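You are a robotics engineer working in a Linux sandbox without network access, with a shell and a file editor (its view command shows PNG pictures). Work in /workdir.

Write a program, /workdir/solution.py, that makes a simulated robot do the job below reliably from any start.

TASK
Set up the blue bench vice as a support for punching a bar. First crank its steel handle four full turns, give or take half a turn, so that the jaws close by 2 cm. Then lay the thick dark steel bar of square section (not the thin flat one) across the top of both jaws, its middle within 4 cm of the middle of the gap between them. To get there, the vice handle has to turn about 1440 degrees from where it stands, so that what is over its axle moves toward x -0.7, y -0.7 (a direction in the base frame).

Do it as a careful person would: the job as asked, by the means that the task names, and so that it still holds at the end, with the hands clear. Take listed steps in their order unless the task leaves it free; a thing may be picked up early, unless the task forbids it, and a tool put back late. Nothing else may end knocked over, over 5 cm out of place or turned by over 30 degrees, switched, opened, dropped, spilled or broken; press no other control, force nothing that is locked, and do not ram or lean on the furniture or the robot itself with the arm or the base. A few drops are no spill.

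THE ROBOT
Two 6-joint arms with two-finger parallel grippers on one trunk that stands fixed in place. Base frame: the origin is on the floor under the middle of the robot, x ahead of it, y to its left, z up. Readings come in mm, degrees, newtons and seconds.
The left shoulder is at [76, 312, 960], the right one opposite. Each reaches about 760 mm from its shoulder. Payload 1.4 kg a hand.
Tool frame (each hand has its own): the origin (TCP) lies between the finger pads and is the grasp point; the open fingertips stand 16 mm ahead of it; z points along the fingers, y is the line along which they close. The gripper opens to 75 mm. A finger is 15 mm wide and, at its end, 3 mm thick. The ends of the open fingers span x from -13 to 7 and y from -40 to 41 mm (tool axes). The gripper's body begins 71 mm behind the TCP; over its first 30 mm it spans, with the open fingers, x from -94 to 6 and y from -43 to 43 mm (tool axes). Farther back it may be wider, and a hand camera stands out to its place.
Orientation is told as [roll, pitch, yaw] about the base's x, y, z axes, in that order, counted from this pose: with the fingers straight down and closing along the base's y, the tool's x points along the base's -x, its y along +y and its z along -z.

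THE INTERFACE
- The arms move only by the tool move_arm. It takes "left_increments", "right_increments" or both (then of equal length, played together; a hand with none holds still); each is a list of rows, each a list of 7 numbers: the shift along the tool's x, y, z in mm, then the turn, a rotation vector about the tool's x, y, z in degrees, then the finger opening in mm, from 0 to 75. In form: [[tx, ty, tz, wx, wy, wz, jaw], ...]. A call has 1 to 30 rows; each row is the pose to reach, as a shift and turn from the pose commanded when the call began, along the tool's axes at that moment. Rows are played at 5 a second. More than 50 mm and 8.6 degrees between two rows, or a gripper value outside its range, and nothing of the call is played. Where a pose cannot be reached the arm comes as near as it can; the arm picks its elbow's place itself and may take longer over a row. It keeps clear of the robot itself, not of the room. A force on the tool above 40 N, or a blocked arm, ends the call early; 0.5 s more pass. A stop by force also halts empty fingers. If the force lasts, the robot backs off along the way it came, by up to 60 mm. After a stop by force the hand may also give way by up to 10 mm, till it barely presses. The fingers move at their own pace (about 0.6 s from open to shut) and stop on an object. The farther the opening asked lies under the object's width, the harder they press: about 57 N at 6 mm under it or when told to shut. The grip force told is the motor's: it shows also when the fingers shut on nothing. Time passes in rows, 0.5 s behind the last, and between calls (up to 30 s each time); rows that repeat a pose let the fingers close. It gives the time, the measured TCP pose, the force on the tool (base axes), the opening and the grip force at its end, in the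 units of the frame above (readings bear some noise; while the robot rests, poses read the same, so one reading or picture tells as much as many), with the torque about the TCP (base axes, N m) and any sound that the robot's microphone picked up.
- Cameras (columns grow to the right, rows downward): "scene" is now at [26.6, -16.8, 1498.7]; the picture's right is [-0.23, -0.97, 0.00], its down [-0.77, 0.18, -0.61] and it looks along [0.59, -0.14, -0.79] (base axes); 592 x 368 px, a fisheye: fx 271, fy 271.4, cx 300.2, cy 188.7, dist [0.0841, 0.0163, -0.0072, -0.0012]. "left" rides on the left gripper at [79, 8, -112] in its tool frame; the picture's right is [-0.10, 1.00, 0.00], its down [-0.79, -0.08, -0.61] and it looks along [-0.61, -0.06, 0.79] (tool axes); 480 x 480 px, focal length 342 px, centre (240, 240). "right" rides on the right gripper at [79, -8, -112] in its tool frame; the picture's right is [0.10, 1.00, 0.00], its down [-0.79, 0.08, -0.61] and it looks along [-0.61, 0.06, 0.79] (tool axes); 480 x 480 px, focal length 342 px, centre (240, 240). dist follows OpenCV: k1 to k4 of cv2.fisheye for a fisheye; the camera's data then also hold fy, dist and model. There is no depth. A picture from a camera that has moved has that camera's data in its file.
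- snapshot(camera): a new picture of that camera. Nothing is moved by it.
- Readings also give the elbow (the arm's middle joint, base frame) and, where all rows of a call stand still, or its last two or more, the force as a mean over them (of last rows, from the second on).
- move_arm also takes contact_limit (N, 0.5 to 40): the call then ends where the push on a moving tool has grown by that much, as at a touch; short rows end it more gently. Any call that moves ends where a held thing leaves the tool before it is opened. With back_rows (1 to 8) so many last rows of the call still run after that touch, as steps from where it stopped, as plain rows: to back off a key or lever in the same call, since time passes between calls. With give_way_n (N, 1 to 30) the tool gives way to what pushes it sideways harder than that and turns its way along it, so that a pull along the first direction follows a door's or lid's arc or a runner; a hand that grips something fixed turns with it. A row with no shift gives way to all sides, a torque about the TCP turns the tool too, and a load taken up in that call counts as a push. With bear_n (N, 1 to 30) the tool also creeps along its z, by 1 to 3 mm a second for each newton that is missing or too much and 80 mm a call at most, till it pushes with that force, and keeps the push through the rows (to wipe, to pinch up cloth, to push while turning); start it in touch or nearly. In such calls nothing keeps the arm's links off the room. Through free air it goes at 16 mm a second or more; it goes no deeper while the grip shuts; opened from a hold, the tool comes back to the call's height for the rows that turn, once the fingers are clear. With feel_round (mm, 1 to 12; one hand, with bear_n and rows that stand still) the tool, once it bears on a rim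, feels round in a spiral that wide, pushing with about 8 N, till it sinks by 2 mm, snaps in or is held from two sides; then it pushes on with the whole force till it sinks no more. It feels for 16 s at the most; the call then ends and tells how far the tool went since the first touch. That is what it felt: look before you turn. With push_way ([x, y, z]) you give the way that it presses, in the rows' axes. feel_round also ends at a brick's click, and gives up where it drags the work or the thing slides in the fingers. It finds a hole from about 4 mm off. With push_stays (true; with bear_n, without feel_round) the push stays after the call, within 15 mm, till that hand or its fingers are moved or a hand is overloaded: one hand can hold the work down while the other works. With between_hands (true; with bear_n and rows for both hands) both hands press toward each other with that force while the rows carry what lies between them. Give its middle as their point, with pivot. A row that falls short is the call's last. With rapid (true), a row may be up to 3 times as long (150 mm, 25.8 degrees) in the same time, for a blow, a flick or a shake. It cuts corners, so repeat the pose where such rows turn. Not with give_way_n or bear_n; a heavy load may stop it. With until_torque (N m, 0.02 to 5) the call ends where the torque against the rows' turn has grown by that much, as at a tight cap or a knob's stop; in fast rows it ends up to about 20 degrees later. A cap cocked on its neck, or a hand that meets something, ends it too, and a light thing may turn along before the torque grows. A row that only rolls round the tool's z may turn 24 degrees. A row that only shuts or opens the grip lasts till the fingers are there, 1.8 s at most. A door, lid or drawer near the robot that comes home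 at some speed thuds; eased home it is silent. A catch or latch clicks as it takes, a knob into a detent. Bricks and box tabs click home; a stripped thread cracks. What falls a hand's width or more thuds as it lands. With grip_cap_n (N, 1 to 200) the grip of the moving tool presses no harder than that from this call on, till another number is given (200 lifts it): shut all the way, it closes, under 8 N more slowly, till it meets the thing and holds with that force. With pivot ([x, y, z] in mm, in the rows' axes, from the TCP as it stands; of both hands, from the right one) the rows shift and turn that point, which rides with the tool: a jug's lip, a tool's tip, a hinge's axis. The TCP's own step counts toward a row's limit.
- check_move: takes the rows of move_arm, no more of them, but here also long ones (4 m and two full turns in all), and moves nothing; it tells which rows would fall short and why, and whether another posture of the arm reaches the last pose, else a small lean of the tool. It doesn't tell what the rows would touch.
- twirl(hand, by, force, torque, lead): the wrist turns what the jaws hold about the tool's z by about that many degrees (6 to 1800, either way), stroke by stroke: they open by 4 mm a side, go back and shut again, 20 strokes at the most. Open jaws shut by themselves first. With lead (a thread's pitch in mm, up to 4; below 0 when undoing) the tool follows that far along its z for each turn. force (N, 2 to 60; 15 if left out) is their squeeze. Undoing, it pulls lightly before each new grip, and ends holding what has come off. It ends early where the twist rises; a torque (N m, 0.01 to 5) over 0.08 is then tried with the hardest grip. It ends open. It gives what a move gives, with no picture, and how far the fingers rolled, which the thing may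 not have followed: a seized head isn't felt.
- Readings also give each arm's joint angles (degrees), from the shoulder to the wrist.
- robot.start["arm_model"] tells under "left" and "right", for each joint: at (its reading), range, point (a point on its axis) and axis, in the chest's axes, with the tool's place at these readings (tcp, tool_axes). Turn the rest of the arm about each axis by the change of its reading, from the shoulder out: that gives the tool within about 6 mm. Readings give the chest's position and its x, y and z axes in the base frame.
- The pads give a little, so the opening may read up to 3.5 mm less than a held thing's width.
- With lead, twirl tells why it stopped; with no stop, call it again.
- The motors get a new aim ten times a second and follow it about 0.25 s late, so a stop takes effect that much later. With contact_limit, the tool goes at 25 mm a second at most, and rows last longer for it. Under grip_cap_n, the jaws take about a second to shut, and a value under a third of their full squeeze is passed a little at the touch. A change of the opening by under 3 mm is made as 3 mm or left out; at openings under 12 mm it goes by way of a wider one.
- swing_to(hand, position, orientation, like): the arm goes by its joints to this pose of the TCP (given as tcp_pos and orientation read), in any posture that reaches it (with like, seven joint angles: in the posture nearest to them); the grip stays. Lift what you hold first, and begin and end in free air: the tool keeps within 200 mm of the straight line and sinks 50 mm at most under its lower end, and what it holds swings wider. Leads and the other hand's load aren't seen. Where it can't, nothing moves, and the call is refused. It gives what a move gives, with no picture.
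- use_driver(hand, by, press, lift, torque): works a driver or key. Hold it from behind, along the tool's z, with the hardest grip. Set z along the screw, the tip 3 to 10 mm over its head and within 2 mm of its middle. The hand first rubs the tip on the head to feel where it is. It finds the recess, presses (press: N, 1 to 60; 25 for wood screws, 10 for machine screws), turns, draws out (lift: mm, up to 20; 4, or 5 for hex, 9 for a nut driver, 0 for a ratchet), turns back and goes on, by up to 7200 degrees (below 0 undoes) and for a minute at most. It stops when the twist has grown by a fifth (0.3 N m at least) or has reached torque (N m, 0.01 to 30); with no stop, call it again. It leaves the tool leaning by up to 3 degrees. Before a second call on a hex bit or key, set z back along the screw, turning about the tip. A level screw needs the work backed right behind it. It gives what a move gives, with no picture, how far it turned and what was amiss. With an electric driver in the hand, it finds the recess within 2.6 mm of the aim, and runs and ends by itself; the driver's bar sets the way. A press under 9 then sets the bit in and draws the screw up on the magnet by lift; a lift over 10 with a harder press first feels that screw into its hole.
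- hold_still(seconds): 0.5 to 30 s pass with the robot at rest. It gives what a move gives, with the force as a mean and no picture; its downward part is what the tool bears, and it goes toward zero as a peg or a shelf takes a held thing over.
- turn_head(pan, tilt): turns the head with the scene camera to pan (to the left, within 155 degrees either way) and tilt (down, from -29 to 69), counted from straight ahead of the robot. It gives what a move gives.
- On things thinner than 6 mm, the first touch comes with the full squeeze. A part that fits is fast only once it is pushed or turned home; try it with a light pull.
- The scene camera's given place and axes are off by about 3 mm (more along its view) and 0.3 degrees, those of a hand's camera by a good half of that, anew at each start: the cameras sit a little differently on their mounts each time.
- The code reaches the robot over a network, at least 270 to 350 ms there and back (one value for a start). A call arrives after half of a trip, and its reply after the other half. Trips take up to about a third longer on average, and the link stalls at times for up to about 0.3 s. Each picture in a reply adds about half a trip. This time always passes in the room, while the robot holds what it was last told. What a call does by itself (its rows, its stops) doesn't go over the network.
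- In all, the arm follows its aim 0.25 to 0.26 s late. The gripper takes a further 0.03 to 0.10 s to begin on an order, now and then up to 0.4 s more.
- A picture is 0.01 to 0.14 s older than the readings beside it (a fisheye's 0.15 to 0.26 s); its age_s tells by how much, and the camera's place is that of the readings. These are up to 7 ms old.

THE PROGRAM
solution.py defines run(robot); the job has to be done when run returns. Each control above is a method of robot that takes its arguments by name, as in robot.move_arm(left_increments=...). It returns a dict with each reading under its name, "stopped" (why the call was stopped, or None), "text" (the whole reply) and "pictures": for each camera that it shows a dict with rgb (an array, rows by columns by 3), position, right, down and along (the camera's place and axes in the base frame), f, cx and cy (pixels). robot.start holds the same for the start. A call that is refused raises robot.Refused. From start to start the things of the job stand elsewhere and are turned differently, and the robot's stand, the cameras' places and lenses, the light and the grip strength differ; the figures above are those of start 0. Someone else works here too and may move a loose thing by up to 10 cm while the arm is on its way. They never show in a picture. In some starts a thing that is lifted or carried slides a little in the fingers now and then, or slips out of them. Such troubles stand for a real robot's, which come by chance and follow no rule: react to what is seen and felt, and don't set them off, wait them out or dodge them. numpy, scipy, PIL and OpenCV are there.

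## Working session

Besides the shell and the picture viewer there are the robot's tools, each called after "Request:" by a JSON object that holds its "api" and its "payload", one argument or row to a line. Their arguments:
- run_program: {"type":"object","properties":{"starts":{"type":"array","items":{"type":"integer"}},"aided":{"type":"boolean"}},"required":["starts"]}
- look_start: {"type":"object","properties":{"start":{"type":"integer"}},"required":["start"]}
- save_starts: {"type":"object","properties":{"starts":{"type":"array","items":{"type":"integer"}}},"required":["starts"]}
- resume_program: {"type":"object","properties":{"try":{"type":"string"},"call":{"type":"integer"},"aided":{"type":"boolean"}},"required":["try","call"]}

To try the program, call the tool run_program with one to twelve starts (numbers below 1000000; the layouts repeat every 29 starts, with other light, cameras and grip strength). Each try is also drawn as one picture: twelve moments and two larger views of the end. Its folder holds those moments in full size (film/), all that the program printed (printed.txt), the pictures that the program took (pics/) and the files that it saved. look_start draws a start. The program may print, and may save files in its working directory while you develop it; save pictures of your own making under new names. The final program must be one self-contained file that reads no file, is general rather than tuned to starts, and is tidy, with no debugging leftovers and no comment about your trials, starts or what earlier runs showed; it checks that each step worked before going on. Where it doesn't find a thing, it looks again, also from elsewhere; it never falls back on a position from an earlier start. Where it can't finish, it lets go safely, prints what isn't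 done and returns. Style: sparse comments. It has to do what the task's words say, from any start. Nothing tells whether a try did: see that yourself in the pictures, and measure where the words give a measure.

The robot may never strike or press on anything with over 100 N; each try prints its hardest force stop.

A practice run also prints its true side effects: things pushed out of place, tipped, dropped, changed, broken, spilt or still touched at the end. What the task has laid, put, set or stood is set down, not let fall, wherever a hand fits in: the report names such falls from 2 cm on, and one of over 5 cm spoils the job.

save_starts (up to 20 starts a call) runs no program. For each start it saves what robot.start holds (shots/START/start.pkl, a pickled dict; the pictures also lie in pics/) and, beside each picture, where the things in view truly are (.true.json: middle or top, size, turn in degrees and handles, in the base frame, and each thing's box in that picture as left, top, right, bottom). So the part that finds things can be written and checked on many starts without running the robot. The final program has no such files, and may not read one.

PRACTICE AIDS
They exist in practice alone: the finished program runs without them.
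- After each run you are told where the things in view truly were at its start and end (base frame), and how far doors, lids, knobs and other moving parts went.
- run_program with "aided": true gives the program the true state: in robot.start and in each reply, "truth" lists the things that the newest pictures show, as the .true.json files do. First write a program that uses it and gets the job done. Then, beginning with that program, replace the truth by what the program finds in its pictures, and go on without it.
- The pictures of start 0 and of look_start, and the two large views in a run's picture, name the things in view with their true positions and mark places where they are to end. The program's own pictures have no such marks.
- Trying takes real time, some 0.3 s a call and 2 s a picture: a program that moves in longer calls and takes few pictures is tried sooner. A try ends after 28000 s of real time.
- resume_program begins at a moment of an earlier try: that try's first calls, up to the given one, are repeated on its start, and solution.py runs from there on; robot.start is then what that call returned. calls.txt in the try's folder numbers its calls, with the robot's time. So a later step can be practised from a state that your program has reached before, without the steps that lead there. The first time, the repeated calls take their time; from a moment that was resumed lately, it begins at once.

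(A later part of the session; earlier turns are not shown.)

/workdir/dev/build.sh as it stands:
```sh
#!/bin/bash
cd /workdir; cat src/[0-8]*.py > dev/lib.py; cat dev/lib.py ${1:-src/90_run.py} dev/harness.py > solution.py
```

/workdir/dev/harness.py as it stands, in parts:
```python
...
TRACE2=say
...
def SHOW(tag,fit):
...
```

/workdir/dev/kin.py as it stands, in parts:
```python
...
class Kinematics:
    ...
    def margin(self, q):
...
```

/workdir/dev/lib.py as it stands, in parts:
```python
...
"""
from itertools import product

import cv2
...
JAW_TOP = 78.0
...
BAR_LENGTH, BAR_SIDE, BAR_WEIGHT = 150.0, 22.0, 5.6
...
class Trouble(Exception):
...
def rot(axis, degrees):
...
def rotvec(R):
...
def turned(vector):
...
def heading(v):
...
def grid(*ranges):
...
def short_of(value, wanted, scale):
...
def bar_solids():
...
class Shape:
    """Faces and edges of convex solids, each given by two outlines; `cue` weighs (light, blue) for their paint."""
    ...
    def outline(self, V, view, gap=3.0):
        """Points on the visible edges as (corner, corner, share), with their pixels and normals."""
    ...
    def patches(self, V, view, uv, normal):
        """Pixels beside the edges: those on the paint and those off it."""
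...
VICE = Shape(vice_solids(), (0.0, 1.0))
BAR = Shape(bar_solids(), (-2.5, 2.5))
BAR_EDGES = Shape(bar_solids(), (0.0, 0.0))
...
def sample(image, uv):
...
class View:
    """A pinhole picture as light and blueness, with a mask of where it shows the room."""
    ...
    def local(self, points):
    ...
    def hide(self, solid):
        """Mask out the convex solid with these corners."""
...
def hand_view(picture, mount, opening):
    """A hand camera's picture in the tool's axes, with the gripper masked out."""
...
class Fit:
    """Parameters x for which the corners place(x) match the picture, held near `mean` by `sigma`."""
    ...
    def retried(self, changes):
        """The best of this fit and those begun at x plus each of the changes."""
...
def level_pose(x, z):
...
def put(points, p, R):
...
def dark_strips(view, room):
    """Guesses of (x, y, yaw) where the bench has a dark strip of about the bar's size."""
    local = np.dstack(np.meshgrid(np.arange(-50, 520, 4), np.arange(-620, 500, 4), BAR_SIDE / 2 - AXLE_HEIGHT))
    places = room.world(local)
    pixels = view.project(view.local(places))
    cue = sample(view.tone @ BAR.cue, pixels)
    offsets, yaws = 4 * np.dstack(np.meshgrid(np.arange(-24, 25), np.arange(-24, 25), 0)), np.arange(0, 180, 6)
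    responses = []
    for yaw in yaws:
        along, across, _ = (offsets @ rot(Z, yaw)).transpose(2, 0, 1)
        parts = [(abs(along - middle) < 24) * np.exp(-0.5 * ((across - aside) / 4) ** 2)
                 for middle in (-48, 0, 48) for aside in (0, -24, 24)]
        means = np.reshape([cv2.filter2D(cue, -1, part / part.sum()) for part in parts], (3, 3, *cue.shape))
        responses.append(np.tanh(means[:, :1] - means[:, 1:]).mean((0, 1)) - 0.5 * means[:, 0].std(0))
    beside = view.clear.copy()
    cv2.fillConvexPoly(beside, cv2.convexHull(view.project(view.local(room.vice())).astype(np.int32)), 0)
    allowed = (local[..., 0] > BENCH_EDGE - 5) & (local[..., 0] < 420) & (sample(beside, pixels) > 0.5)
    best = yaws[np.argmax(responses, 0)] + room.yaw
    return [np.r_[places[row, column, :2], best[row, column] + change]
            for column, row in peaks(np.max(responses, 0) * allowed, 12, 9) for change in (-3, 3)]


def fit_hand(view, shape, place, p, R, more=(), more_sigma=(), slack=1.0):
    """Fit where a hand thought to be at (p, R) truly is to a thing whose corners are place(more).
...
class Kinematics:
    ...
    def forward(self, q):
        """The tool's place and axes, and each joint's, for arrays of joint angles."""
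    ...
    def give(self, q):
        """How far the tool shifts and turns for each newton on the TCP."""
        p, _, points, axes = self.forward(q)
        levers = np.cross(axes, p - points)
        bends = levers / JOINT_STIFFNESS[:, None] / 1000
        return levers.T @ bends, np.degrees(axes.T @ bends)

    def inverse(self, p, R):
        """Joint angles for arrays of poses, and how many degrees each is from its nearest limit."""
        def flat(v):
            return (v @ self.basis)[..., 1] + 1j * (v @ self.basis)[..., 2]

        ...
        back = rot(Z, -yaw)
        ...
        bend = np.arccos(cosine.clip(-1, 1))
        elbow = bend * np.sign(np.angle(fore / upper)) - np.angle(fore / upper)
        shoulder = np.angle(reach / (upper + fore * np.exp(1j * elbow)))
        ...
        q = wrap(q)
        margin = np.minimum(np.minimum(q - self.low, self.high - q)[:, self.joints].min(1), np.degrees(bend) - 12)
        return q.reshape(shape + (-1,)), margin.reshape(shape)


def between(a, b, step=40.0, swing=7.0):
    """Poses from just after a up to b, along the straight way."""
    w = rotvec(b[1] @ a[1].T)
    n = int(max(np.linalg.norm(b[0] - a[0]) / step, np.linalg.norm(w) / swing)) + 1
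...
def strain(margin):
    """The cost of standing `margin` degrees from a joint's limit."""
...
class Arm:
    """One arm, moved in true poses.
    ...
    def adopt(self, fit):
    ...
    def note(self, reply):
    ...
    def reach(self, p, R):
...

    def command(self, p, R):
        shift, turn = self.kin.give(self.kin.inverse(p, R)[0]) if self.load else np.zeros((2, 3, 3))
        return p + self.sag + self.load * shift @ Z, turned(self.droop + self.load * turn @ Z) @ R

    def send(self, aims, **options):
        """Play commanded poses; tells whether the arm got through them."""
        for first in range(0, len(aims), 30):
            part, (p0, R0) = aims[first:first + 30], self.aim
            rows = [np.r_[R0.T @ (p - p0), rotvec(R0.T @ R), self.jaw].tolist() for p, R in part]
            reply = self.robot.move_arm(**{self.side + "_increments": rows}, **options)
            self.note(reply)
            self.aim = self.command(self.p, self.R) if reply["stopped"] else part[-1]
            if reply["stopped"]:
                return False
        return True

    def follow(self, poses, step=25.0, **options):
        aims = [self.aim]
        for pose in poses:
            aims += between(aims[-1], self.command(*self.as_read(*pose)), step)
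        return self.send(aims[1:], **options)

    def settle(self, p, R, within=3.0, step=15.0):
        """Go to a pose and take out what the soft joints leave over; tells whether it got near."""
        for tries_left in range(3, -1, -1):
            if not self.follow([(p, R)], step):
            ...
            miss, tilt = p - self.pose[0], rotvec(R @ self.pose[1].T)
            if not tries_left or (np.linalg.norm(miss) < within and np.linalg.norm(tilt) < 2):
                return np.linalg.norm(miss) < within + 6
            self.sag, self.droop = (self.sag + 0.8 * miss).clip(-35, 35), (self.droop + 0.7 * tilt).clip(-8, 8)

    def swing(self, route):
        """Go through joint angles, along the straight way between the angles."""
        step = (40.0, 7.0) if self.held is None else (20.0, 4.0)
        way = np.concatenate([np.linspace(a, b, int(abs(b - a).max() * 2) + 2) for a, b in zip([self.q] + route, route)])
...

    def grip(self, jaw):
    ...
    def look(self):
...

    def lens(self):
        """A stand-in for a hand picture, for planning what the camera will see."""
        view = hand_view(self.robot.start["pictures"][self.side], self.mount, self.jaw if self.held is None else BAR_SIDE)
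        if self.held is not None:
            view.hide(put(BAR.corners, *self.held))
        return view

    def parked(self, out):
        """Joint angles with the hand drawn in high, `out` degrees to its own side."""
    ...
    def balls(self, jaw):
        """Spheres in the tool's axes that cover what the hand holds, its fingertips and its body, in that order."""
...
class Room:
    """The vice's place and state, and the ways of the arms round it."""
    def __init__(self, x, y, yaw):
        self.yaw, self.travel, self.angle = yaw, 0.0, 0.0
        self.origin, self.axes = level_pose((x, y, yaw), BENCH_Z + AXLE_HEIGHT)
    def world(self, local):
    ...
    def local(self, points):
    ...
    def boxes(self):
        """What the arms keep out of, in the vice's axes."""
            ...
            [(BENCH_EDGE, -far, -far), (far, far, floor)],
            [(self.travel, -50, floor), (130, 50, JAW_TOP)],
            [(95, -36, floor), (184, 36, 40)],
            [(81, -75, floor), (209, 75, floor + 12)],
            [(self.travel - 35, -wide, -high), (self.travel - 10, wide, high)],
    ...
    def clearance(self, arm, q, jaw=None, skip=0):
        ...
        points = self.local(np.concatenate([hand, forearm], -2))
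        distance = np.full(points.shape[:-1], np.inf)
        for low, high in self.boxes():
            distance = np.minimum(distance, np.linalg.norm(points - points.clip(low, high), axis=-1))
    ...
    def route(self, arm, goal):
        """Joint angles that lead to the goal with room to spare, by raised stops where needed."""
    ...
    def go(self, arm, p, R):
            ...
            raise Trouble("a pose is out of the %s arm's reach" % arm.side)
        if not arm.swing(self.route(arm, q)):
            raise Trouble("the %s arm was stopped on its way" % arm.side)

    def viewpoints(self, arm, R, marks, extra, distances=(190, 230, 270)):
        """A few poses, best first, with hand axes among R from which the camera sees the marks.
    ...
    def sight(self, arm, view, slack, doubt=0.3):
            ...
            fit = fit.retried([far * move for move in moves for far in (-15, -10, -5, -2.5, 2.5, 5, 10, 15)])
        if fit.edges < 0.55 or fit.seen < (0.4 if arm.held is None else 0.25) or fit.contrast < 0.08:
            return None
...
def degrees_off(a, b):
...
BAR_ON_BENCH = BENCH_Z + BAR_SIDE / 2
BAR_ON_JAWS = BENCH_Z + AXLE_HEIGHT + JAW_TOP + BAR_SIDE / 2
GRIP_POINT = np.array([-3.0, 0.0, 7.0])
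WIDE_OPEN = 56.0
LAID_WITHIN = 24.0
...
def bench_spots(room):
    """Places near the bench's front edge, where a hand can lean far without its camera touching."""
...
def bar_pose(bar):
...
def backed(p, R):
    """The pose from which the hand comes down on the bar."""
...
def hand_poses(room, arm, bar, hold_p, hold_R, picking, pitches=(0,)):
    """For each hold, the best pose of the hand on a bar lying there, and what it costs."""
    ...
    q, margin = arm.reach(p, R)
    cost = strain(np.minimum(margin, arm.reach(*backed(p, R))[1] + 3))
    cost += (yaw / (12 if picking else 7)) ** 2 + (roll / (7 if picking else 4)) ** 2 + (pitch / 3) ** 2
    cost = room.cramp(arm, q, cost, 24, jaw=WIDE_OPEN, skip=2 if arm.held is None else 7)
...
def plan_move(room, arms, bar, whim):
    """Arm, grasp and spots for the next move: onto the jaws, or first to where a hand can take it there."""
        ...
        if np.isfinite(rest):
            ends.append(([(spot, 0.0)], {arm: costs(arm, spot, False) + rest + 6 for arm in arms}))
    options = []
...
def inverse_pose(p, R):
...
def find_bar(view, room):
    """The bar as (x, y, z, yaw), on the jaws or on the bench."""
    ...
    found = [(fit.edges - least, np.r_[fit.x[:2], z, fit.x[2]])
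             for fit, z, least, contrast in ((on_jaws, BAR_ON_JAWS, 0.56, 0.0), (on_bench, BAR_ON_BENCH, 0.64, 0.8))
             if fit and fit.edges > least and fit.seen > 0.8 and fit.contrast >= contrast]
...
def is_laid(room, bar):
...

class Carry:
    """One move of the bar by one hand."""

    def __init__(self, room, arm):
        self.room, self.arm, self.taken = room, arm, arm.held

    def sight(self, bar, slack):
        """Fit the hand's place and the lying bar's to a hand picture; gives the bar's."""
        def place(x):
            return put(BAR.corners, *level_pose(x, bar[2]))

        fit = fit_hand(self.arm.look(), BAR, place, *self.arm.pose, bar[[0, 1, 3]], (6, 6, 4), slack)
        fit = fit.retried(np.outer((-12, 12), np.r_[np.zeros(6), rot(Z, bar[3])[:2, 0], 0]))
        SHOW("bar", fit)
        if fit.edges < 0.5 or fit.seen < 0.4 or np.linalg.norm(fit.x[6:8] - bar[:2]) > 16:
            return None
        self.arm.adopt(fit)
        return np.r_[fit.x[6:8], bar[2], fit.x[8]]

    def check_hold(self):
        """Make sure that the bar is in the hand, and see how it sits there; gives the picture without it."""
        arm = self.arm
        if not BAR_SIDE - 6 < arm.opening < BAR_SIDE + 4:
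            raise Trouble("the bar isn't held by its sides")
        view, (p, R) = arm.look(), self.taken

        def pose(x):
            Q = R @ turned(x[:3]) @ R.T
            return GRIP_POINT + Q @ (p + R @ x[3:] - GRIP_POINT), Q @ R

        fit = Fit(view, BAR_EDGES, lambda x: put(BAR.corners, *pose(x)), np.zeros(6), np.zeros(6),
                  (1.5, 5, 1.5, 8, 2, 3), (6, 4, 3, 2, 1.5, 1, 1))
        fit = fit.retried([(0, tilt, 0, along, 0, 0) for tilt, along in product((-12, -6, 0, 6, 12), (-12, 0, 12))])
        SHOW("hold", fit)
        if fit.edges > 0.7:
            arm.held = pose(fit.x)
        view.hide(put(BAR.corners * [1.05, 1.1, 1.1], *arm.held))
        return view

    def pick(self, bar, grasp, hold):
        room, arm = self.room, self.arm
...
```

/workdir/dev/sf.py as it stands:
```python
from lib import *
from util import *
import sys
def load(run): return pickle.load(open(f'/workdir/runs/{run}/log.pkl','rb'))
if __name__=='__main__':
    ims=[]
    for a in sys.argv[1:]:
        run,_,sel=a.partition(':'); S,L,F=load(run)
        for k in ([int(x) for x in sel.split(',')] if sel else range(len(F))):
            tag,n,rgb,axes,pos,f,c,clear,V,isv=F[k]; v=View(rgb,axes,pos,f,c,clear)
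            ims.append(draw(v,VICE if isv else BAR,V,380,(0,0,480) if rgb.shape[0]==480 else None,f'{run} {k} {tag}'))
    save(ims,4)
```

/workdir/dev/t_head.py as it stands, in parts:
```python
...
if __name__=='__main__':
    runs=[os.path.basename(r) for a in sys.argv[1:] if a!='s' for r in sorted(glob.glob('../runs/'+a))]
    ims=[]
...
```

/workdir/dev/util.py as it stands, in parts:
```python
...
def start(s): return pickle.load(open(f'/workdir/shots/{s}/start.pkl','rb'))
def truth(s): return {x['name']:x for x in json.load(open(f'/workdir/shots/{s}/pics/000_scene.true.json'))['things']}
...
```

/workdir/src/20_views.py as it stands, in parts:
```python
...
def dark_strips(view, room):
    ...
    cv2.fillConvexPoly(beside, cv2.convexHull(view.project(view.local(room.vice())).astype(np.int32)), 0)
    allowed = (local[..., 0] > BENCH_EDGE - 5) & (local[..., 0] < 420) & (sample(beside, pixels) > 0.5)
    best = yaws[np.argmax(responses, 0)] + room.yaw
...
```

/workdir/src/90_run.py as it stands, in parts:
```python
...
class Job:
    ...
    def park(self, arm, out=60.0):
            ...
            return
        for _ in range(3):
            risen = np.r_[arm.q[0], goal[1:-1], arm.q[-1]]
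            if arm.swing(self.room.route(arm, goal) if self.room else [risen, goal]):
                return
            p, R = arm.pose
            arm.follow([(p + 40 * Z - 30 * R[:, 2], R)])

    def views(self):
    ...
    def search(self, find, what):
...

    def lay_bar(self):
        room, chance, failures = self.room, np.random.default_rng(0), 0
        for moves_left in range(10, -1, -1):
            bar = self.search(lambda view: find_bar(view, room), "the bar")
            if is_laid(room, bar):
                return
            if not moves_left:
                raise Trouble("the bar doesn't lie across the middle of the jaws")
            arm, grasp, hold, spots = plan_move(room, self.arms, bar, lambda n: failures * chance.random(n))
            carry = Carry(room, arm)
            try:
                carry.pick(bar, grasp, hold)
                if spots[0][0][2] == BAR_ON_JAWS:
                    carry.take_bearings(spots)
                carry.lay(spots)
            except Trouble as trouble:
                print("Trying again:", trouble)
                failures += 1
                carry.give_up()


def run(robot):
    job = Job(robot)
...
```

```bash
cd /workdir/dev; cat > t_dbg.py <<'E'
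from t_head import *
runs=[os.path.basename(r) for a in ('009*','010*') for r in sorted(glob.glob('../runs/'+a))]
for run in runs:
    S,L,F=load(run); out=[]
    for tag,n,rgb,axes,pos,f,c,clear,V,isv in F:
        if tag=='bar':
            v=View(rgb,axes,pos,f,c,clear); _,uv,nn=BAR.outline(V,v); on,off=(p[sample(v.clear,p)>0.99] for p in BAR.patches(V,v,uv,nn))
            out.append((100*(np.median(sample(v.tone,on),0)-np.median(sample(v.tone,off),0))).round().astype(int))
    print(run,*out[:4])
E
python t_dbg.py
```

```text
009_start0 [-14  21] [-9 24] [-68  12] [-48  16]
009_start10 [-28  24] [-13  23]
009_start23
010_start30 [-85  16] [-92  18]
010_start32 [-60  14] [-37   4]
010_start34 [-42  23] [-51  19]
010_start36 [-44  26] [-64  17]
010_start39 [-45  19] [-32  21]
010_start41 [-17  17] [-17  15]
010_start43 [-47  17] [-33  19]
010_start45 [-69  12] [-48   6]
010_start48 [-51   9] [-49   6] [-49   9] [-39   2]
010_start50 [-71   9] [-68   6]
010_start52 [-115    2] [-68   2] [-31  14] [-89  14]
010_start54 [-17  22] [-11  22] [-24  14] [-47  18]
```

```bash
cd /workdir; python - <<'E'
def edit(p,*pairs):
    s=open(p).read()
    for a,b in pairs:
        assert s.count(a)==1,(p,a,s.count(a))
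        s=s.replace(a,b)
    open(p,'w').write(s)
edit('src/10_shapes.py',("BAR = Shape(bar_solids(), (-2.5, 2.5))","BAR = Shape(bar_solids(), (-1.0, 5.0))"))
edit('src/20_views.py',("* allowed, 12, 9)","* allowed, 18, 9)"))
edit('src/30_kin.py',
('''        """How far the tool shifts and turns for each newton on the TCP."""''','''        """How far the tool shifts and the joints bend for each newton on the TCP."""'''),
("return levers.T @ bends, np.degrees(axes.T @ bends)","return levers.T @ bends, np.degrees(bends)"),
("elbow = bend * np.sign","elbow = np.maximum(bend, np.radians(10)) * np.sign"),
('''        return q.reshape(shape + (-1,)), margin.reshape(shape)
''','''        return q.reshape(shape + (-1,)), margin.reshape(shape)

    def nearest(self, p, R):
        """The pose itself, or one near it if it is out of reach."""
        return self.forward(self.inverse(p, R)[0].clip(self.low, self.high))[:2]
'''))
s=open('src/40_arm.py').read()
edit('src/40_arm.py',
(s[s.index("    def command("):s.index("    def follow(")],'''    def command(self, p, R):
        q = self.kin.inverse(p + self.sag, turned(self.droop) @ R)[0]
        q[self.kin.joints] += self.load * self.kin.give(q)[1] @ Z
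        return self.kin.forward(q)[:2]

    def send(self, aims):
        """Play commanded poses; tells whether the arm got through them without being stopped."""
        for first in range(0, len(aims), 30):
            part, (p0, R0) = [self.kin.nearest(*aim) for aim in aims[first:first + 30]], self.aim
            rows = [np.r_[R0.T @ (p - p0), rotvec(R0.T @ R), self.jaw].tolist() for p, R in part]
            reply = self.robot.move_arm(**{self.side + "_increments": rows})
            self.note(reply)
            self.aim = part[-1]
            if reply["stopped"] or "out of reach" in reply["text"]:
                self.aim = self.command(self.p, self.R)
                return not reply["stopped"]
        return True

'''),
("    def follow(self, poses, step=25.0, **options):","    def follow(self, poses, step=25.0):"),
("self.send(aims[1:], **options)","self.send(aims[1:])"),
("within=3.0, step=15.0):","step=15.0, tries=4):"),
("for tries_left in range(3, -1, -1):","for tries_left in reversed(range(tries)):"),
("(np.linalg.norm(miss) < within and","(np.linalg.norm(miss) < 3 and"),
("return np.linalg.norm(miss) < within + 6","return np.linalg.norm(miss) < 18"),
('''        """Go through joint angles, along the straight way between the angles."""
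''','''        """Go through joint angles in free air, along the straight way between the angles."""
        if np.linalg.norm(self.aim[0] - self.command(self.p, self.R)[0]) > 25:
            self.aim = self.command(self.p, self.R)
'''),
(s[s.index("    def lens("):s.index("    def parked(")],'''    def lens(self):
        """A stand-in for a hand picture, for planning what the camera will see."""
        return hand_view(self.robot.start["pictures"][self.side], self.mount, self.jaw)

'''),
("self.yaw, self.travel, self.angle = yaw, 0.0, 0.0","self.yaw, self.travel, self.angle, self.topped = yaw, 0.0, 0.0, False"),
("""            [(self.travel, -50, floor), (130, 50, JAW_TOP)],
""","""            [(self.travel, -50, floor), (130, 50, JAW_TOP)],
            [(-10, -30, JAW_TOP), (160, 30, JAW_TOP + BAR_SIDE)] if self.topped else [(130, 0, 0), (130, 0, 0)],
"""),
("""        distance = np.full(points.shape[:-1], np.inf)
""","""        shoulder = arm.kin.base * [1, 1, 0] + np.minimum(points[..., 2:] + self.origin[2], 960) * Z
        distance = np.linalg.norm(self.world(points) - shoulder, axis=-1) - 80
        distance[..., -3:] = np.inf
"""),
("""        if not arm.swing(self.route(arm, q)):
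            raise Trouble("the %s arm was stopped on its way" % arm.side)
""","""        for _ in range(3):
            if not arm.swing(self.route(arm, q)):
                break
            if np.linalg.norm(arm.pose[0] - p) < 25:
                return
        raise Trouble("the %s arm was stopped on its way" % arm.side)
"""),
("fit.seen < (0.4 if arm.held is None else 0.25) or","fit.seen < 0.35 or"),
)
s=open('src/60_bar.py').read()
edit('src/60_bar.py',
("WIDE_OPEN = 56.0","WIDE_OPEN = 46.0"),
("    cost = strain(np.minimum(margin, arm.reach(*backed(p, R))[1] + 3))\n","    margin = np.minimum(margin, arm.reach(*backed(p, R))[1] + 3)\n    cost = strain(margin) + short_of(margin, 28, 8)\n"),
("+ rest + 6 for arm","+ rest + 3 for arm"),
("(on_bench, BAR_ON_BENCH, 0.64, 0.8)","(on_bench, BAR_ON_BENCH, 0.58, 0.6)"),
(s[s.index("class Carry:"):],'''class Carry:
    """One move of the bar by one hand."""

    def __init__(self, room, arm):
        self.room, self.arm, self.taken = room, arm, arm.held

    def move(self, bar, grasp, hold, spots):
        """Take the bar to the best of the spots; tells whether it is then seen to lie right on the jaws."""
        arm, to_jaws = self.arm, spots[0][0][2] == BAR_ON_JAWS
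        arm.jaw, self.taken = WIDE_OPEN, inverse_pose(*hold)
        if to_jaws:
            if not any(self.room.sight(arm, view, 1.0) for view in self.jaw_views(self.landing(spots, self.taken))):
                raise Trouble("the hand camera doesn't make out the jaws")
            bearings = arm.shift, arm.twist
        if not self.pick(bar, grasp):
            spots, to_jaws = bench_spots(self.room), False
        if to_jaws:
            arm.shift, arm.twist = bearings
        bar = self.lay(spots)
        return to_jaws and self.inspect(bar)

    def jaw_views(self, near):
        """Pictures of the jaws from poses close to this one."""
        room, arm = self.room, self.arm
        pitch, yaw = grid(range(-20, 21, 10), range(-30, 31, 15))
        marks = np.r_[grid((room.travel + 18, 108), (-48, 48), (JAW_TOP - 45, JAW_TOP)).T,
                      grid((0, BAR_LENGTH), (0,), (JAW_TOP + BAR_SIDE,)).T]

        def extra(p, R, line):
            return ((np.linalg.norm(p - near[0], axis=1) / 120) ** 2 + (degrees_off(R[..., 2], near[1][:, 2]) / 20) ** 2
                    + short_of(degrees_off(line, Z), 120, 10))

        tilted = rot(Z, yaw) @ near[1] @ rot(Y, pitch)
        for pose in room.viewpoints(arm, tilted, room.world(marks), extra, (200, 250, 300))[:3]:
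            room.go(arm, *pose)
            yield arm.look()

    def sight(self, view, bar, slack):
        """Fit the hand's place and the lying bar's to a hand picture; gives the bar's."""
        def place(x):
            return put(BAR.corners, *level_pose(x, bar[2]))

        shape = BAR if bar[2] == BAR_ON_BENCH else BAR_EDGES
        fit = fit_hand(view, shape, place, *self.arm.pose, bar[[0, 1, 3]], (6, 6, 4), slack)
        fit = fit.retried(np.outer((-12, 12), np.r_[np.zeros(6), rot(Z, bar[3])[:2, 0], 0]))
        SHOW("bar", fit)
        if fit.edges < 0.6 or fit.seen < 0.4 or np.linalg.norm(fit.x[6:8] - bar[:2]) > 16:
            return None
        self.arm.adopt(fit)
        return np.r_[fit.x[6:8], bar[2], fit.x[8]]

    def holding(self):
        return BAR_SIDE - 6 < self.arm.opening < BAR_SIDE + 4

    def check_hold(self):
        """Make sure that the bar is in the hand, and see how it sits there."""
        if not self.holding():
            raise Trouble("the bar isn't held by its sides")
        p, R = self.taken

        def pose(x):
            Q = R @ turned(x[:3]) @ R.T
            return GRIP_POINT + Q @ (p + R @ x[3:] - GRIP_POINT), Q @ R

        fit = Fit(self.arm.look(), BAR_EDGES, lambda x: put(BAR.corners, *pose(x)), np.zeros(6), np.zeros(6),
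                  (1.5, 5, 1.5, 8, 2, 3), (6, 4, 3, 2, 1.5, 1, 1))
        fit = fit.retried([(0, tilt, 0, along, 0, 0) for tilt, along in product((-12, -6, 0, 6, 12), (-12, 0, 12))])
        SHOW("hold", fit)
        if fit.edges > 0.7:
            self.arm.held = pose(fit.x)

    def pick(self, bar, grasp):
        """Lift the bar; tells whether the fingers got a deep grip on it."""
        room, arm = self.room, self.arm
        middle, axes = bar_pose(bar)
        relative = axes.T @ (grasp[0] - middle), axes.T @ grasp[1]

        def grasp_at(bar):
            middle, axes = bar_pose(bar)
            return middle + axes @ relative[0], axes @ relative[1]

        def extra(p, R, line):
            return ((np.linalg.norm(p - grasp[0], axis=1) / 90) ** 2 + (degrees_off(R[..., 2], grasp[1][:, 2]) / 20) ** 2
                    + short_of(degrees_off(line, Z), 125, 10))

        tilted = grasp[1] @ rot(Y, np.array([-30, -20, -10, 0, 10, 20]))
        for pose in room.viewpoints(arm, tilted, put(BAR.corners, middle, axes), extra)[:2]:
            room.go(arm, *pose)
            seen = self.sight(arm.look(), bar, 1.0)
            if seen is not None:
                break
        else:
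            raise Trouble("the bar is no longer where it was seen")
        room.go(arm, *backed(*grasp_at(seen)))
        arm.settle(*backed(*grasp_at(seen)))
        bar = self.sight(arm.look(), seen, 0.5)
        if bar is None:
            raise Trouble("the bar is no longer under the hand")
        p, R = grasp_at(bar)
        arm.settle(*backed(p, R))
        sag, droop = arm.sag, arm.droop
        down = arm.settle(p, R, 8, tries=2)
        arm.sag, arm.droop, short = sag, droop, arm.pose[0][2] - p[2]
        if not down:
            raise Trouble("the fingers didn't get down beside the bar")
        arm.grip(0.0)
        if not self.holding():
            raise Trouble("the fingers didn't close on the bar's sides")
        self.taken = self.taken[0] - max(short - 3, 0) * R[2], self.taken[1]
        arm.held, arm.load = self.taken, BAR_WEIGHT
        p, R = arm.pose
        arm.follow([(p + 50 * Z, R)], 8)
        self.check_hold()
        return short < 10

    def landing(self, spots, held):
        """The hand's pose that lays the bar, sitting so in the fingers, on the best of the spots."""
        hold_p, hold_R = inverse_pose(*held)
        options = []
        for spot, extra in spots:
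            p, R, cost = hand_poses(self.room, self.arm, spot, hold_p[None], hold_R[None], False, range(-12, 13, 3))
            options.append((cost[0] + extra, p[0], R[0]))
        cost, p, R = min(options, key=lambda option: option[0])
        if np.isinf(cost):
            raise Trouble("the bar can't be laid flat as it sits in the hand")
        return p, R

    def lay(self, spots):
        """Set the bar down on the best of the spots and let go; gives where it should now lie."""
        room, arm, z = self.room, self.arm, spots[0][0][2]
        p, R = self.landing(spots, arm.held)
        room.go(arm, p + 45 * Z, R)
        self.check_hold()
        p, R = self.landing(spots, arm.held)
        if not arm.settle(p + 24 * Z, R, 10):
            raise Trouble("the bar didn't get over its place")
        if not self.lower(p, R, 22 if z == BAR_ON_JAWS else 60):
            arm.follow([(p + 40 * Z, R)], 8)
            raise Trouble("nothing bears the bar where it should lie")
        middle, along = put(arm.held[0], *arm.pose), arm.pose[1] @ arm.held[1] @ X
        self.let_go()
        room.topped = z == BAR_ON_JAWS
        return np.r_[middle[:2], z, heading(along)]

    def lower(self, p, R, deepest):
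        """Lower the hand to this pose and on below it; tells whether something then bears the bar."""
        arm = self.arm
        arm.follow([(p, R)], 6)
        arm.load = -1.0
        for depth in range(0, deepest + 40, 12):
            height = arm.pose[0][2]
            arm.follow([(p - depth * Z, R)], 5)
            TRACE2("down", depth, arm.pose[0] - p)
            if arm.pose[0][2] < p[2] - deepest or arm.opening < 8:
                break
            if height - arm.pose[0][2] < 3:
                return True
        arm.load = BAR_WEIGHT * (arm.opening > 8)
        return False

    def let_go(self):
        arm = self.arm
        arm.held, arm.load = None, 0.0
        p, R = arm.pose
        arm.follow([(p, R)], 8)
        arm.grip(WIDE_OPEN)
        arm.follow([(p + 30 * Z - 10 * R[:, 2], R), (p + 45 * Z - 30 * R[:, 2], R)], 10)

    def inspect(self, bar):
        """Measure the laid bar against the vice in one picture; tells whether it lies right."""
        room, arm = self.room, self.arm
        for view in self.jaw_views(arm.pose):
            seen = self.sight(view, bar, 0.7)
            if seen is None:
                continue
            outline = put(put(BAR.corners, *bar_pose(seen)), *inverse_pose(*arm.pose))
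            view.hide(outline)
            if room.sight(arm, view, 1.0):
                outline = put(outline, *arm.pose)
                TRACE2("inspect", outline.mean(0), heading(outline[1] - outline[0]), outline[1][2] - outline[0][2])
                return is_laid(room, np.r_[outline.mean(0), heading(outline[1] - outline[0])])
        return False

    def give_up(self):
        """Leave the hand empty and clear, with the bar set down on the bench if it is still held."""
        arm = self.arm
        for _ in range(2):
            if arm.held is not None and self.holding():
                with suppress(Trouble):
                    self.lay(bench_spots(self.room))
                    return
        if arm.held is not None and arm.opening > 8:
            self.lower(*arm.pose, 250)
        self.let_go()
'''))
edit('src/00_head.py',("from itertools import product\n","from contextlib import suppress\nfrom itertools import product\n"))
s=open('src/90_run.py').read()
edit('src/90_run.py',
(s[s.index("    def lay_bar("):s.index("def run(robot)")],'''    def lay_bar(self):
        room, chance, failures = self.room, np.random.default_rng(0), 0
        for moves_left in range(10, -1, -1):
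            bar = self.search(lambda view: find_bar(view, room), "the bar")
            if is_laid(room, bar):
                return
            if not moves_left:
                raise Trouble("the bar doesn't lie across the middle of the jaws")
            room.topped = False
            arm, grasp, hold, spots = plan_move(room, self.arms, bar, lambda n: failures * chance.random(n))
            carry = Carry(room, arm)
            try:
                if carry.move(bar, grasp, hold, spots):
                    return self.park(arm)
            except Trouble as trouble:
                print("Trying again:", trouble)
                failures += 1
                carry.give_up()


'''))
E
bash dev/build.sh; cd dev; python - <<'E'
from lib import *
from util import *
class Rb:
    def __init__(s,d): s.start=d
for side in ('left','right'):
    a=Arm(Rb(start(3)),side); k=a.kin
    q=np.random.uniform([-60,0,0,40,-60,20,-100],[60,80,0,140,60,160,100],(2000,7)); p,R=k.forward(q)[:2]
    ok=k.inverse(p,R)[1]>0
    p2,R2=k.nearest(p,R); e=np.linalg.norm(p2-p,axis=1)[ok]; print(np.percentile(e,[50,90,99,100])*1000,abs(R2-R)[ok].max(), np.linalg.norm(k.nearest(a.p,a.R)[0]-a.p))
E
python t_plan.py; python t_head.py '010*' s | grep -v "^    " 
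```

```text
[18.  27.6 35.1 42.7] 0.0001316169829952557 0.000342146467292739
[27.5 42.4 51.5 56.2] 0.00012969078342189855 0.0002646846226892238
 0 l [ 94.  -8. -34.] [ 25. -96.  15.] | r lean 15 off 0 m 47 sl 0/0 cl 26 -> [ 128. -230.] 0 | l lean 40 off 0 m 51 sl 0/0 cl 26 -> [74.  0.] 0 | 1.3s
 1 l [ 94.  -8. -34.] [ 25. -96.  15.] | l lean 40 off 0 m 49 sl 0/0 cl 26 -> [74.  0.] 0 | 1.0s
 2 l [ 93. -16. -34.] [ 26. -89.  37.] | r lean 20 off 0 m 34 sl 0/0 cl 27 -> [ 128. -170.] 0 | l lean 25 off 0 m 46 sl 0/0 cl 27 -> [74.  0.] 0 | 1.5s
 3 l [ 94.  -8. -34.] [ 25. -96.  15.] | l lean 55 off 0 m 58 sl 20/0 cl 18 -> [74.  0.] 0 | 0.8s
 4 l [ 93. -16. -34.] [ 26. -89.  37.] | r lean 20 off 0 m 29 sl 0/0 cl 27 -> [ 128. -170.] 0 | l lean 35 off 0 m 42 sl 0/0 cl 26 -> [74.  0.] 0 | 1.4s
 5 l [ 94.  -8. -34.] [ 25. -96.  15.] | l lean 40 off 0 m 26 sl 0/0 cl 25 -> [74.  0.] 0 | 0.9s
 6 l [ 94.  -8. -34.] [ 25. -96.  15.] | l lean 40 off 0 m 47 sl 0/0 cl 25 -> [74.  0.] 0 | 0.9s
 7 l [ 95.  -0. -30.] [ 32. -93.  16.] | l lean 50 off 0 m 29 sl 0/0 cl 23 -> [74.  0.] 0 | 0.7s
 8 l [ 93. -16. -34.] [ 26. -89.  37.] | l lean 35 off 0 m 38 sl 0/0 cl 26 -> [74.  0.] 0 | 0.8s
 9 l [ 95.  -0. -30.] [ 32. -93.  16.] | r lean 15 off 0 m 46 sl 0/0 cl 26 -> [ 128. -290.] -25 | l lean 50 off 0 m 40 sl 0/0 cl 23 -> [74.  0.] 0 | 1.2s
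10 r [ 96.  26. -13.] [ 51. -57.  64.] | r lean 15 off 0 m 30 sl 0/0 cl 22 -> [74. -0.] 0 | 0.7s
11 l [ 95.  -0. -30.] [ 32. -93.  16.] | r lean 20 off 0 m 30 sl 10/0 cl 27 -> [ 128. -290.] -25 | l lean 50 off 0 m 40 sl 0/0 cl 23 -> [74.  0.] 0 | 1.3s
12 l [ 93. -16. -34.] [ 26. -89.  37.] | l lean 30 off 0 m 29 sl 0/0 cl 27 -> [74.  0.] 0 | 1.5s
13 l [ 94.  -8. -34.] [ 25. -96.  15.] | r lean 15 off 0 m 64 sl 0/0 cl 26 -> [ 128. -230.] 0 | l lean 40 off 0 m 51 sl 0/0 cl 26 -> [74.  0.] 0 | 1.5s
14 r [ 93.  34. -17.] [ 58. -51.  63.] | r lean 0 off -12 m 27 sl 0/0 cl 23 -> [74. -0.] 0 | 0.8s
15 l [ 94.   8. -34.] [ 41. -90.  15.] | r lean 15 off 0 m 49 sl 0/0 cl 26 -> [ 128. -170.] 25 | l lean 45 off 0 m 31 sl 0/0 cl 24 -> [74.  0.] 0 | 1.2s
16 l [ 95.  -0. -30.] [ 32. -93.  16.] | r lean 25 off 0 m 36 sl 0/0 cl 27 -> [ 128. -230.] 0 | l lean 50 off 0 m 46 sl 0/0 cl 23 -> [74.  0.] 0 | 1.2s
17 l [ 94.  -8. -34.] [ 25. -96.  15.] | l lean 40 off 0 m 32 sl 0/0 cl 26 -> [74.  0.] 0 | 0.8s
18 l [ 93. -16. -34.] [ 26. -89.  37.] | r lean 15 off 0 m 40 sl 0/0 cl 26 -> [ 128. -170.] 0 | l lean 35 off 0 m 42 sl 0/0 cl 26 -> [74.  0.] 0 | 1.3s
19 l [ 96.  -8. -26.] [ 23. -96.  17.] | l lean 50 off -12 m 29 sl 20/0 cl 8 -> [74.  0.] 0 | 0.7s
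20 l [ 95.  -0. -30.] [ 32. -93.  16.] | r lean 15 off 0 m 44 sl 0/0 cl 26 -> [ 128. -290.] 25 | l lean 50 off 0 m 36 sl 0/0 cl 23 -> [74.  0.] 0 | 1.1s
21 l [ 94.  -8. -34.] [ 25. -96.  15.] | r lean 15 off 0 m 29 sl 0/0 cl 26 -> [ 128. -230.] 0 | l lean 40 off 0 m 52 sl 0/0 cl 26 -> [74.  0.] 0 | 1.2s
22 l [ 95.  -0. -30.] [ 32. -93.  16.] | r lean 15 off 0 m 26 sl 0/0 cl 26 -> [ 128. -290.] -25 | l lean 50 off 0 m 40 sl 0/0 cl 23 -> [74.  0.] 0 | 1.2s
23 l [ 97.   9. -22.] [ 39. -90.  19.] | r lean 15 off 0 m 40 sl 0/0 cl 26 -> [ 128. -290.] 0 | l lean 60 off 0 m 35 sl 0/0 cl 20 -> [74.  0.] 0 | 0.9s
24 l [ 95.  -0. -30.] [ 32. -93.  16.] | r lean 30 off 0 m 25 sl 10/0 cl 27 -> [ 128. -290.] 25 | l lean 50 off 0 m 36 sl 0/0 cl 23 -> [74.  0.] 0 | 1.1s
25 l [ 94.  -8. -34.] [ 25. -96.  15.] | r lean 15 off 0 m 53 sl 0/0 cl 26 -> [ 128. -230.] 0 | l lean 40 off 0 m 52 sl 0/0 cl 26 -> [74.  0.] 0 | 1.2s
26 l [ 93. -16. -34.] [ 26. -89.  37.] | l lean 25 off 0 m 45 sl 0/0 cl 27 -> [74.  0.] 0 | 0.9s
27 l [ 94. -25. -22.] [ 29. -58.  76.] | l lean 15 off 0 m 58 sl 0/0 cl 26 -> [74.  0.] 0 | 0.7s
28 l [ 93. -16. -34.] [ 26. -89.  37.] | l lean 25 off 0 m 39 sl 0/0 cl 27 -> [74.  0.] 0 | 0.9s
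BAD 010_start43.106 [-435.  -194.  -128.    13.2] e0.63 c0.00 e0.66 c1.03 | true e0.61 c0.23 1.9s
BAD 010_start48.113 None e0.37 c0.00 e0.56 c0.95 | true e0.61 c1.45 1.5s
BAD 010_start54.131 None e0.54 c0.00 e0.55 c1.29 | true e0.54 c0.27 1.5s
BAD s38 [ 166.6 -159.     0.    81.3] e0.43 c0.00 e0.61 c0.91 | true e0.55 c1.03 1.6s
```

```bash
cd /workdir/dev; python - <<'E'
from lib import *
from util import *
class Rb:
    def __init__(s,d): s.start=d
a=Arm(Rb(start(10)),'right'); print(a.kin.base,a.kin.points)
for q in ([-19.2,11.3,0,147.9,2.6,92.8,0.7],[-19.6,8.9,0,147.2,5.2,92.2,0.1],[-25.4,0.5,0,156.1,13.4,101.3,48.]):
    p,R,J,_=a.kin.forward(np.array(q)); B=a.balls(46); H=p+B[:,:3]@R.T
    sh=a.kin.base*[1,1,0]+np.minimum(H[:,2:],960)*Z; d=np.linalg.norm(H-sh,axis=1)-B[:,3]; k=d.argmin(); print(k,H[k],d[k])
s=19; d=start(s); T=truth(s); h=T['vice handle']; room=Room(*h['pivot'][:2],heading(h['axis'])); room.travel=20
arms=[Arm(Rb(d),x) for x in ('left','right')]; b=T['square steel bar']; bar=np.r_[b['centre'],b['yaw']]
arm,grasp,hold,spots=plan_move(room,arms,bar,np.zeros); B=arm.balls(46); H=room.local(grasp[0]+B[:,:3]@grasp[1].T)
for i,(lo,hi) in enumerate(room.boxes()[:6]):
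    D=np.linalg.norm(H-H.clip(lo,hi),axis=1)-B[:,3]; k=np.argsort(D)[:4]; print(i,k,D[k],H[k[0]])
E
```

```text
[  60.  -300.3  919.1] [[  60.  -300.3  919.1]
 [  80.  -300.8  960. ]
 [  39.8 -299.7 1220.9]
 [ 290.4 -306.7 1249.1]
 [ 330.1 -307.9 1175.2]
 [ 290.7 -306.8 1139.8]]
20 [ 175.9 -349.4  859.7] 98.84935294587099
20 [ 176.6 -351.7  868.9] 100.45400898977519
20 [ 190.5 -270.7  874.9] 106.82373339286642
0 [ 0  1 20  2] [ 3.6  3.6 18.  23.7] [ 182.7 -122.9  -39.4]
1 [13  7 16 10] [12.2 13.4 17.3 17.7] [132.6 -79.1  49.5]
2 [ 7  3 16 13] [63.7 69.  72.3 76.3] [126.8 -78.4   7.1]
3 [ 6 13  7  3] [21.4 27.1 27.4 27.6] [165.6 -69.4  54.6]
4 [1 3 7 0] [-5.9 11.8 30.2 40.9] [171.9 -76.1 -39.4]
5 [20 19 18 16] [18.7 48.3 77.9 83.5] [  20.7 -128.3  -22.1]
```

```bash
cd /workdir; python - <<'E'
def edit(p,*pairs):
    s=open(p).read()
    for a,b in pairs:
        assert s.count(a)==1,(p,a,s.count(a))
        s=s.replace(a,b)
    open(p,'w').write(s)
edit('src/40_arm.py',("axis=-1) - 80","axis=-1) - 92"))
edit('src/60_bar.py',("BAR_ON_BENCH, 0.58, 0.6","BAR_ON_BENCH, 0.61, 0.6"))
edit('src/20_views.py',("(local[..., 0] < 420) & (sample","(local[..., 0] < 420) & (places[..., 0] > 180) & (sample"))
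E
bash dev/build.sh; cd dev; python t_plan.py | sed -n '11p;15p;20p;28p'
cat > sumup.py <<'E'
import sys,glob,re
for a in sys.argv[1:]:
    for r in sorted(glob.glob('/workdir/runs/'+a)):
        T=open(r+'/trace.txt').read().split('\n'); o=[]
        for l in T:
            m=re.search(r' e(0\.\d+)',l)
            if ' plan ' in l: o.append('PLAN %s lean%s'%(l.split()[2][0],l.split('lean')[1].split()[0]))
            elif 'REJECTED' in l: o.append('vREJ'+m[1][1:])
            elif '] vice' in l: o.append('v'+m[1][1:])
            elif 'head vice' in l: o.append('HV'+(m[1][1:] if m else '-'))
            elif 'head bar' in l: o.append('H'+(m[1][1:] if m else '-'))
            elif '] bar' in l: o.append('b'+m[1][1:])
            elif '] hold' in l: o.append('h'+m[1][1:])
            elif '] push' in l: o.append('push'+l.split()[2][0])
            elif 'settle False' in l: o.append('SETTLE!')
            elif 'NOTE' in l: o.append('NOTE!')
            elif 'inspect' in l: o.append('I'+l.split('inspect')[1].split(']')[0]+']')
        print(r.split('/')[-1][4:],' '.join(o))
E
python sumup.py '010*'
```

```text
10 r [ 96.  26. -13.] [ 51. -57.  64.] | r lean 10 off 0 m 35 sl 0/0 cl 19 -> [74. -0.] 0 | 0.8s
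14 r [ 93.  34. -17.] [ 58. -51.  63.] | r lean 0 off -12 m 26 sl -10/0 cl 23 -> [74. -0.] 0 | 1.2s
19 l [ 96.  -8. -26.] [ 23. -96.  17.] | l lean 50 off -12 m 29 sl 20/0 cl 8 -> [74.  0.] 0 | 1.1s
27 l [ 94. -25. -22.] [ 29. -58.  76.] | l lean 15 off 0 m 58 sl 0/0 cl 26 -> [74.  0.] 0 | 0.6s
start30 HV.65 v.72 v.71 v.69 pushT v.72 v.72 H.41 H.86 PLAN l lean40 b.86 b.92 h.89 h.85 v.72 h.89 H.66 H.43
start32 HV.67 v.74 v.74 v.74 pushT v.74 v.74 H.38 H.76 PLAN l lean60 b.88 b.81 h.95 h.96 v.75 h.96 H.67 H.68
start34 HV.62 v.78 v.77 v.76 pushT v.76 v.78 H.36 H.80 PLAN l lean40 b.87 b.90 h.87 h.84 v.71 h.88 H.64 H.61
start36 HV.64 v.77 v.76 v.75 pushT v.74 v.77 H.45 H.74 PLAN l lean45 b.92 b.87 NOTE! h.89 h.60 v.74 h.72 SETTLE! H.60 H.64
start39 HV.66 v.77 v.74 v.77 pushT v.73 v.73 H.43 H.89 PLAN r lean15 b.87 b.82 NOTE! NOTE! h.86 h.71 v.71 h.63 H.63 H.47
start41 HV.64 v.71 v.74 v.66 pushT v.73 v.74 H.39 H.83 PLAN l lean25 b.87 b.80 h.91 h.88 v.73 h.89 H.65 H.60
start43 HV.57 v.74 v.73 v.70 pushT v.75 v.73 H.36 H.43 H.34 H.53 H.38 H.68 PLAN r lean15 b.89 b.89 h.90 h.90 v.72 h.68 H.62 H.45
start45 HV.63 v.73 v.73 v.72 pushT v.73 v.74 H.42 H.74 PLAN l lean50 b.90 b.84 h.89 h.92 v.75 h.88 H.65 H.40
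start48 HV.59 v.77 v.76 v.72 pushT v.77 v.74 H.37 H.69 PLAN l lean45 b.88 b.81 h.60 NOTE! h.64 vREJ.29 NOTE! h.62 vREJ.28 NOTE! h.62 SETTLE! NOTE! h.65 SETTLE! NOTE! NOTE! NOTE! H.37 H.61 NOTE! H.39 H.75 PLAN l lean50 b.83 b.78 SETTLE! H.37 H.74 PLAN l lean50 b.83 b.77 SETTLE! H.39 H.74 PLAN l lean50 b.86 b.77 SETTLE! H.38 H.74 PLAN l lean45 b.83 b.80 NOTE! h.63 h.62 v.71 h.64 NOTE! SETTLE! NOTE! h.65 H.39 H.79 PLAN l lean50 b.79 b.81 h.88 h.91 v.73 h.82 H.57 H.62
start50 HV.67 v.75 v.73 v.71 pushT v.74 v.75 H.41 H.80 PLAN l lean45 b.92 b.93 h.83 h.73 v.72 h.79 H.65 H.67
start52 HV.59 v.79 v.79 v.77 pushT v.77 v.78 H.46 H.76 PLAN l lean60 b.93 b.86 NOTE! h.88 NOTE! h.80 vREJ.60 NOTE! h.88 vREJ.52 NOTE! h.59 SETTLE! NOTE! NOTE! h.82 SETTLE! NOTE! NOTE! H.45 H.81 PLAN l lean60 b.90 b.92 h.95 h.66 v.74 h.70 H.61 H.66
start54 HV.51 v.73 v.70 v.72 pushT v.72 v.74 H.35 H.69 PLAN r lean15 b.82 b.83 h.75 h.81 H.35 H.73 PLAN l lean40 b.85 b.84 h.90 h.86 v.76 h.64 H.54 H.61 H.56 H.34
```

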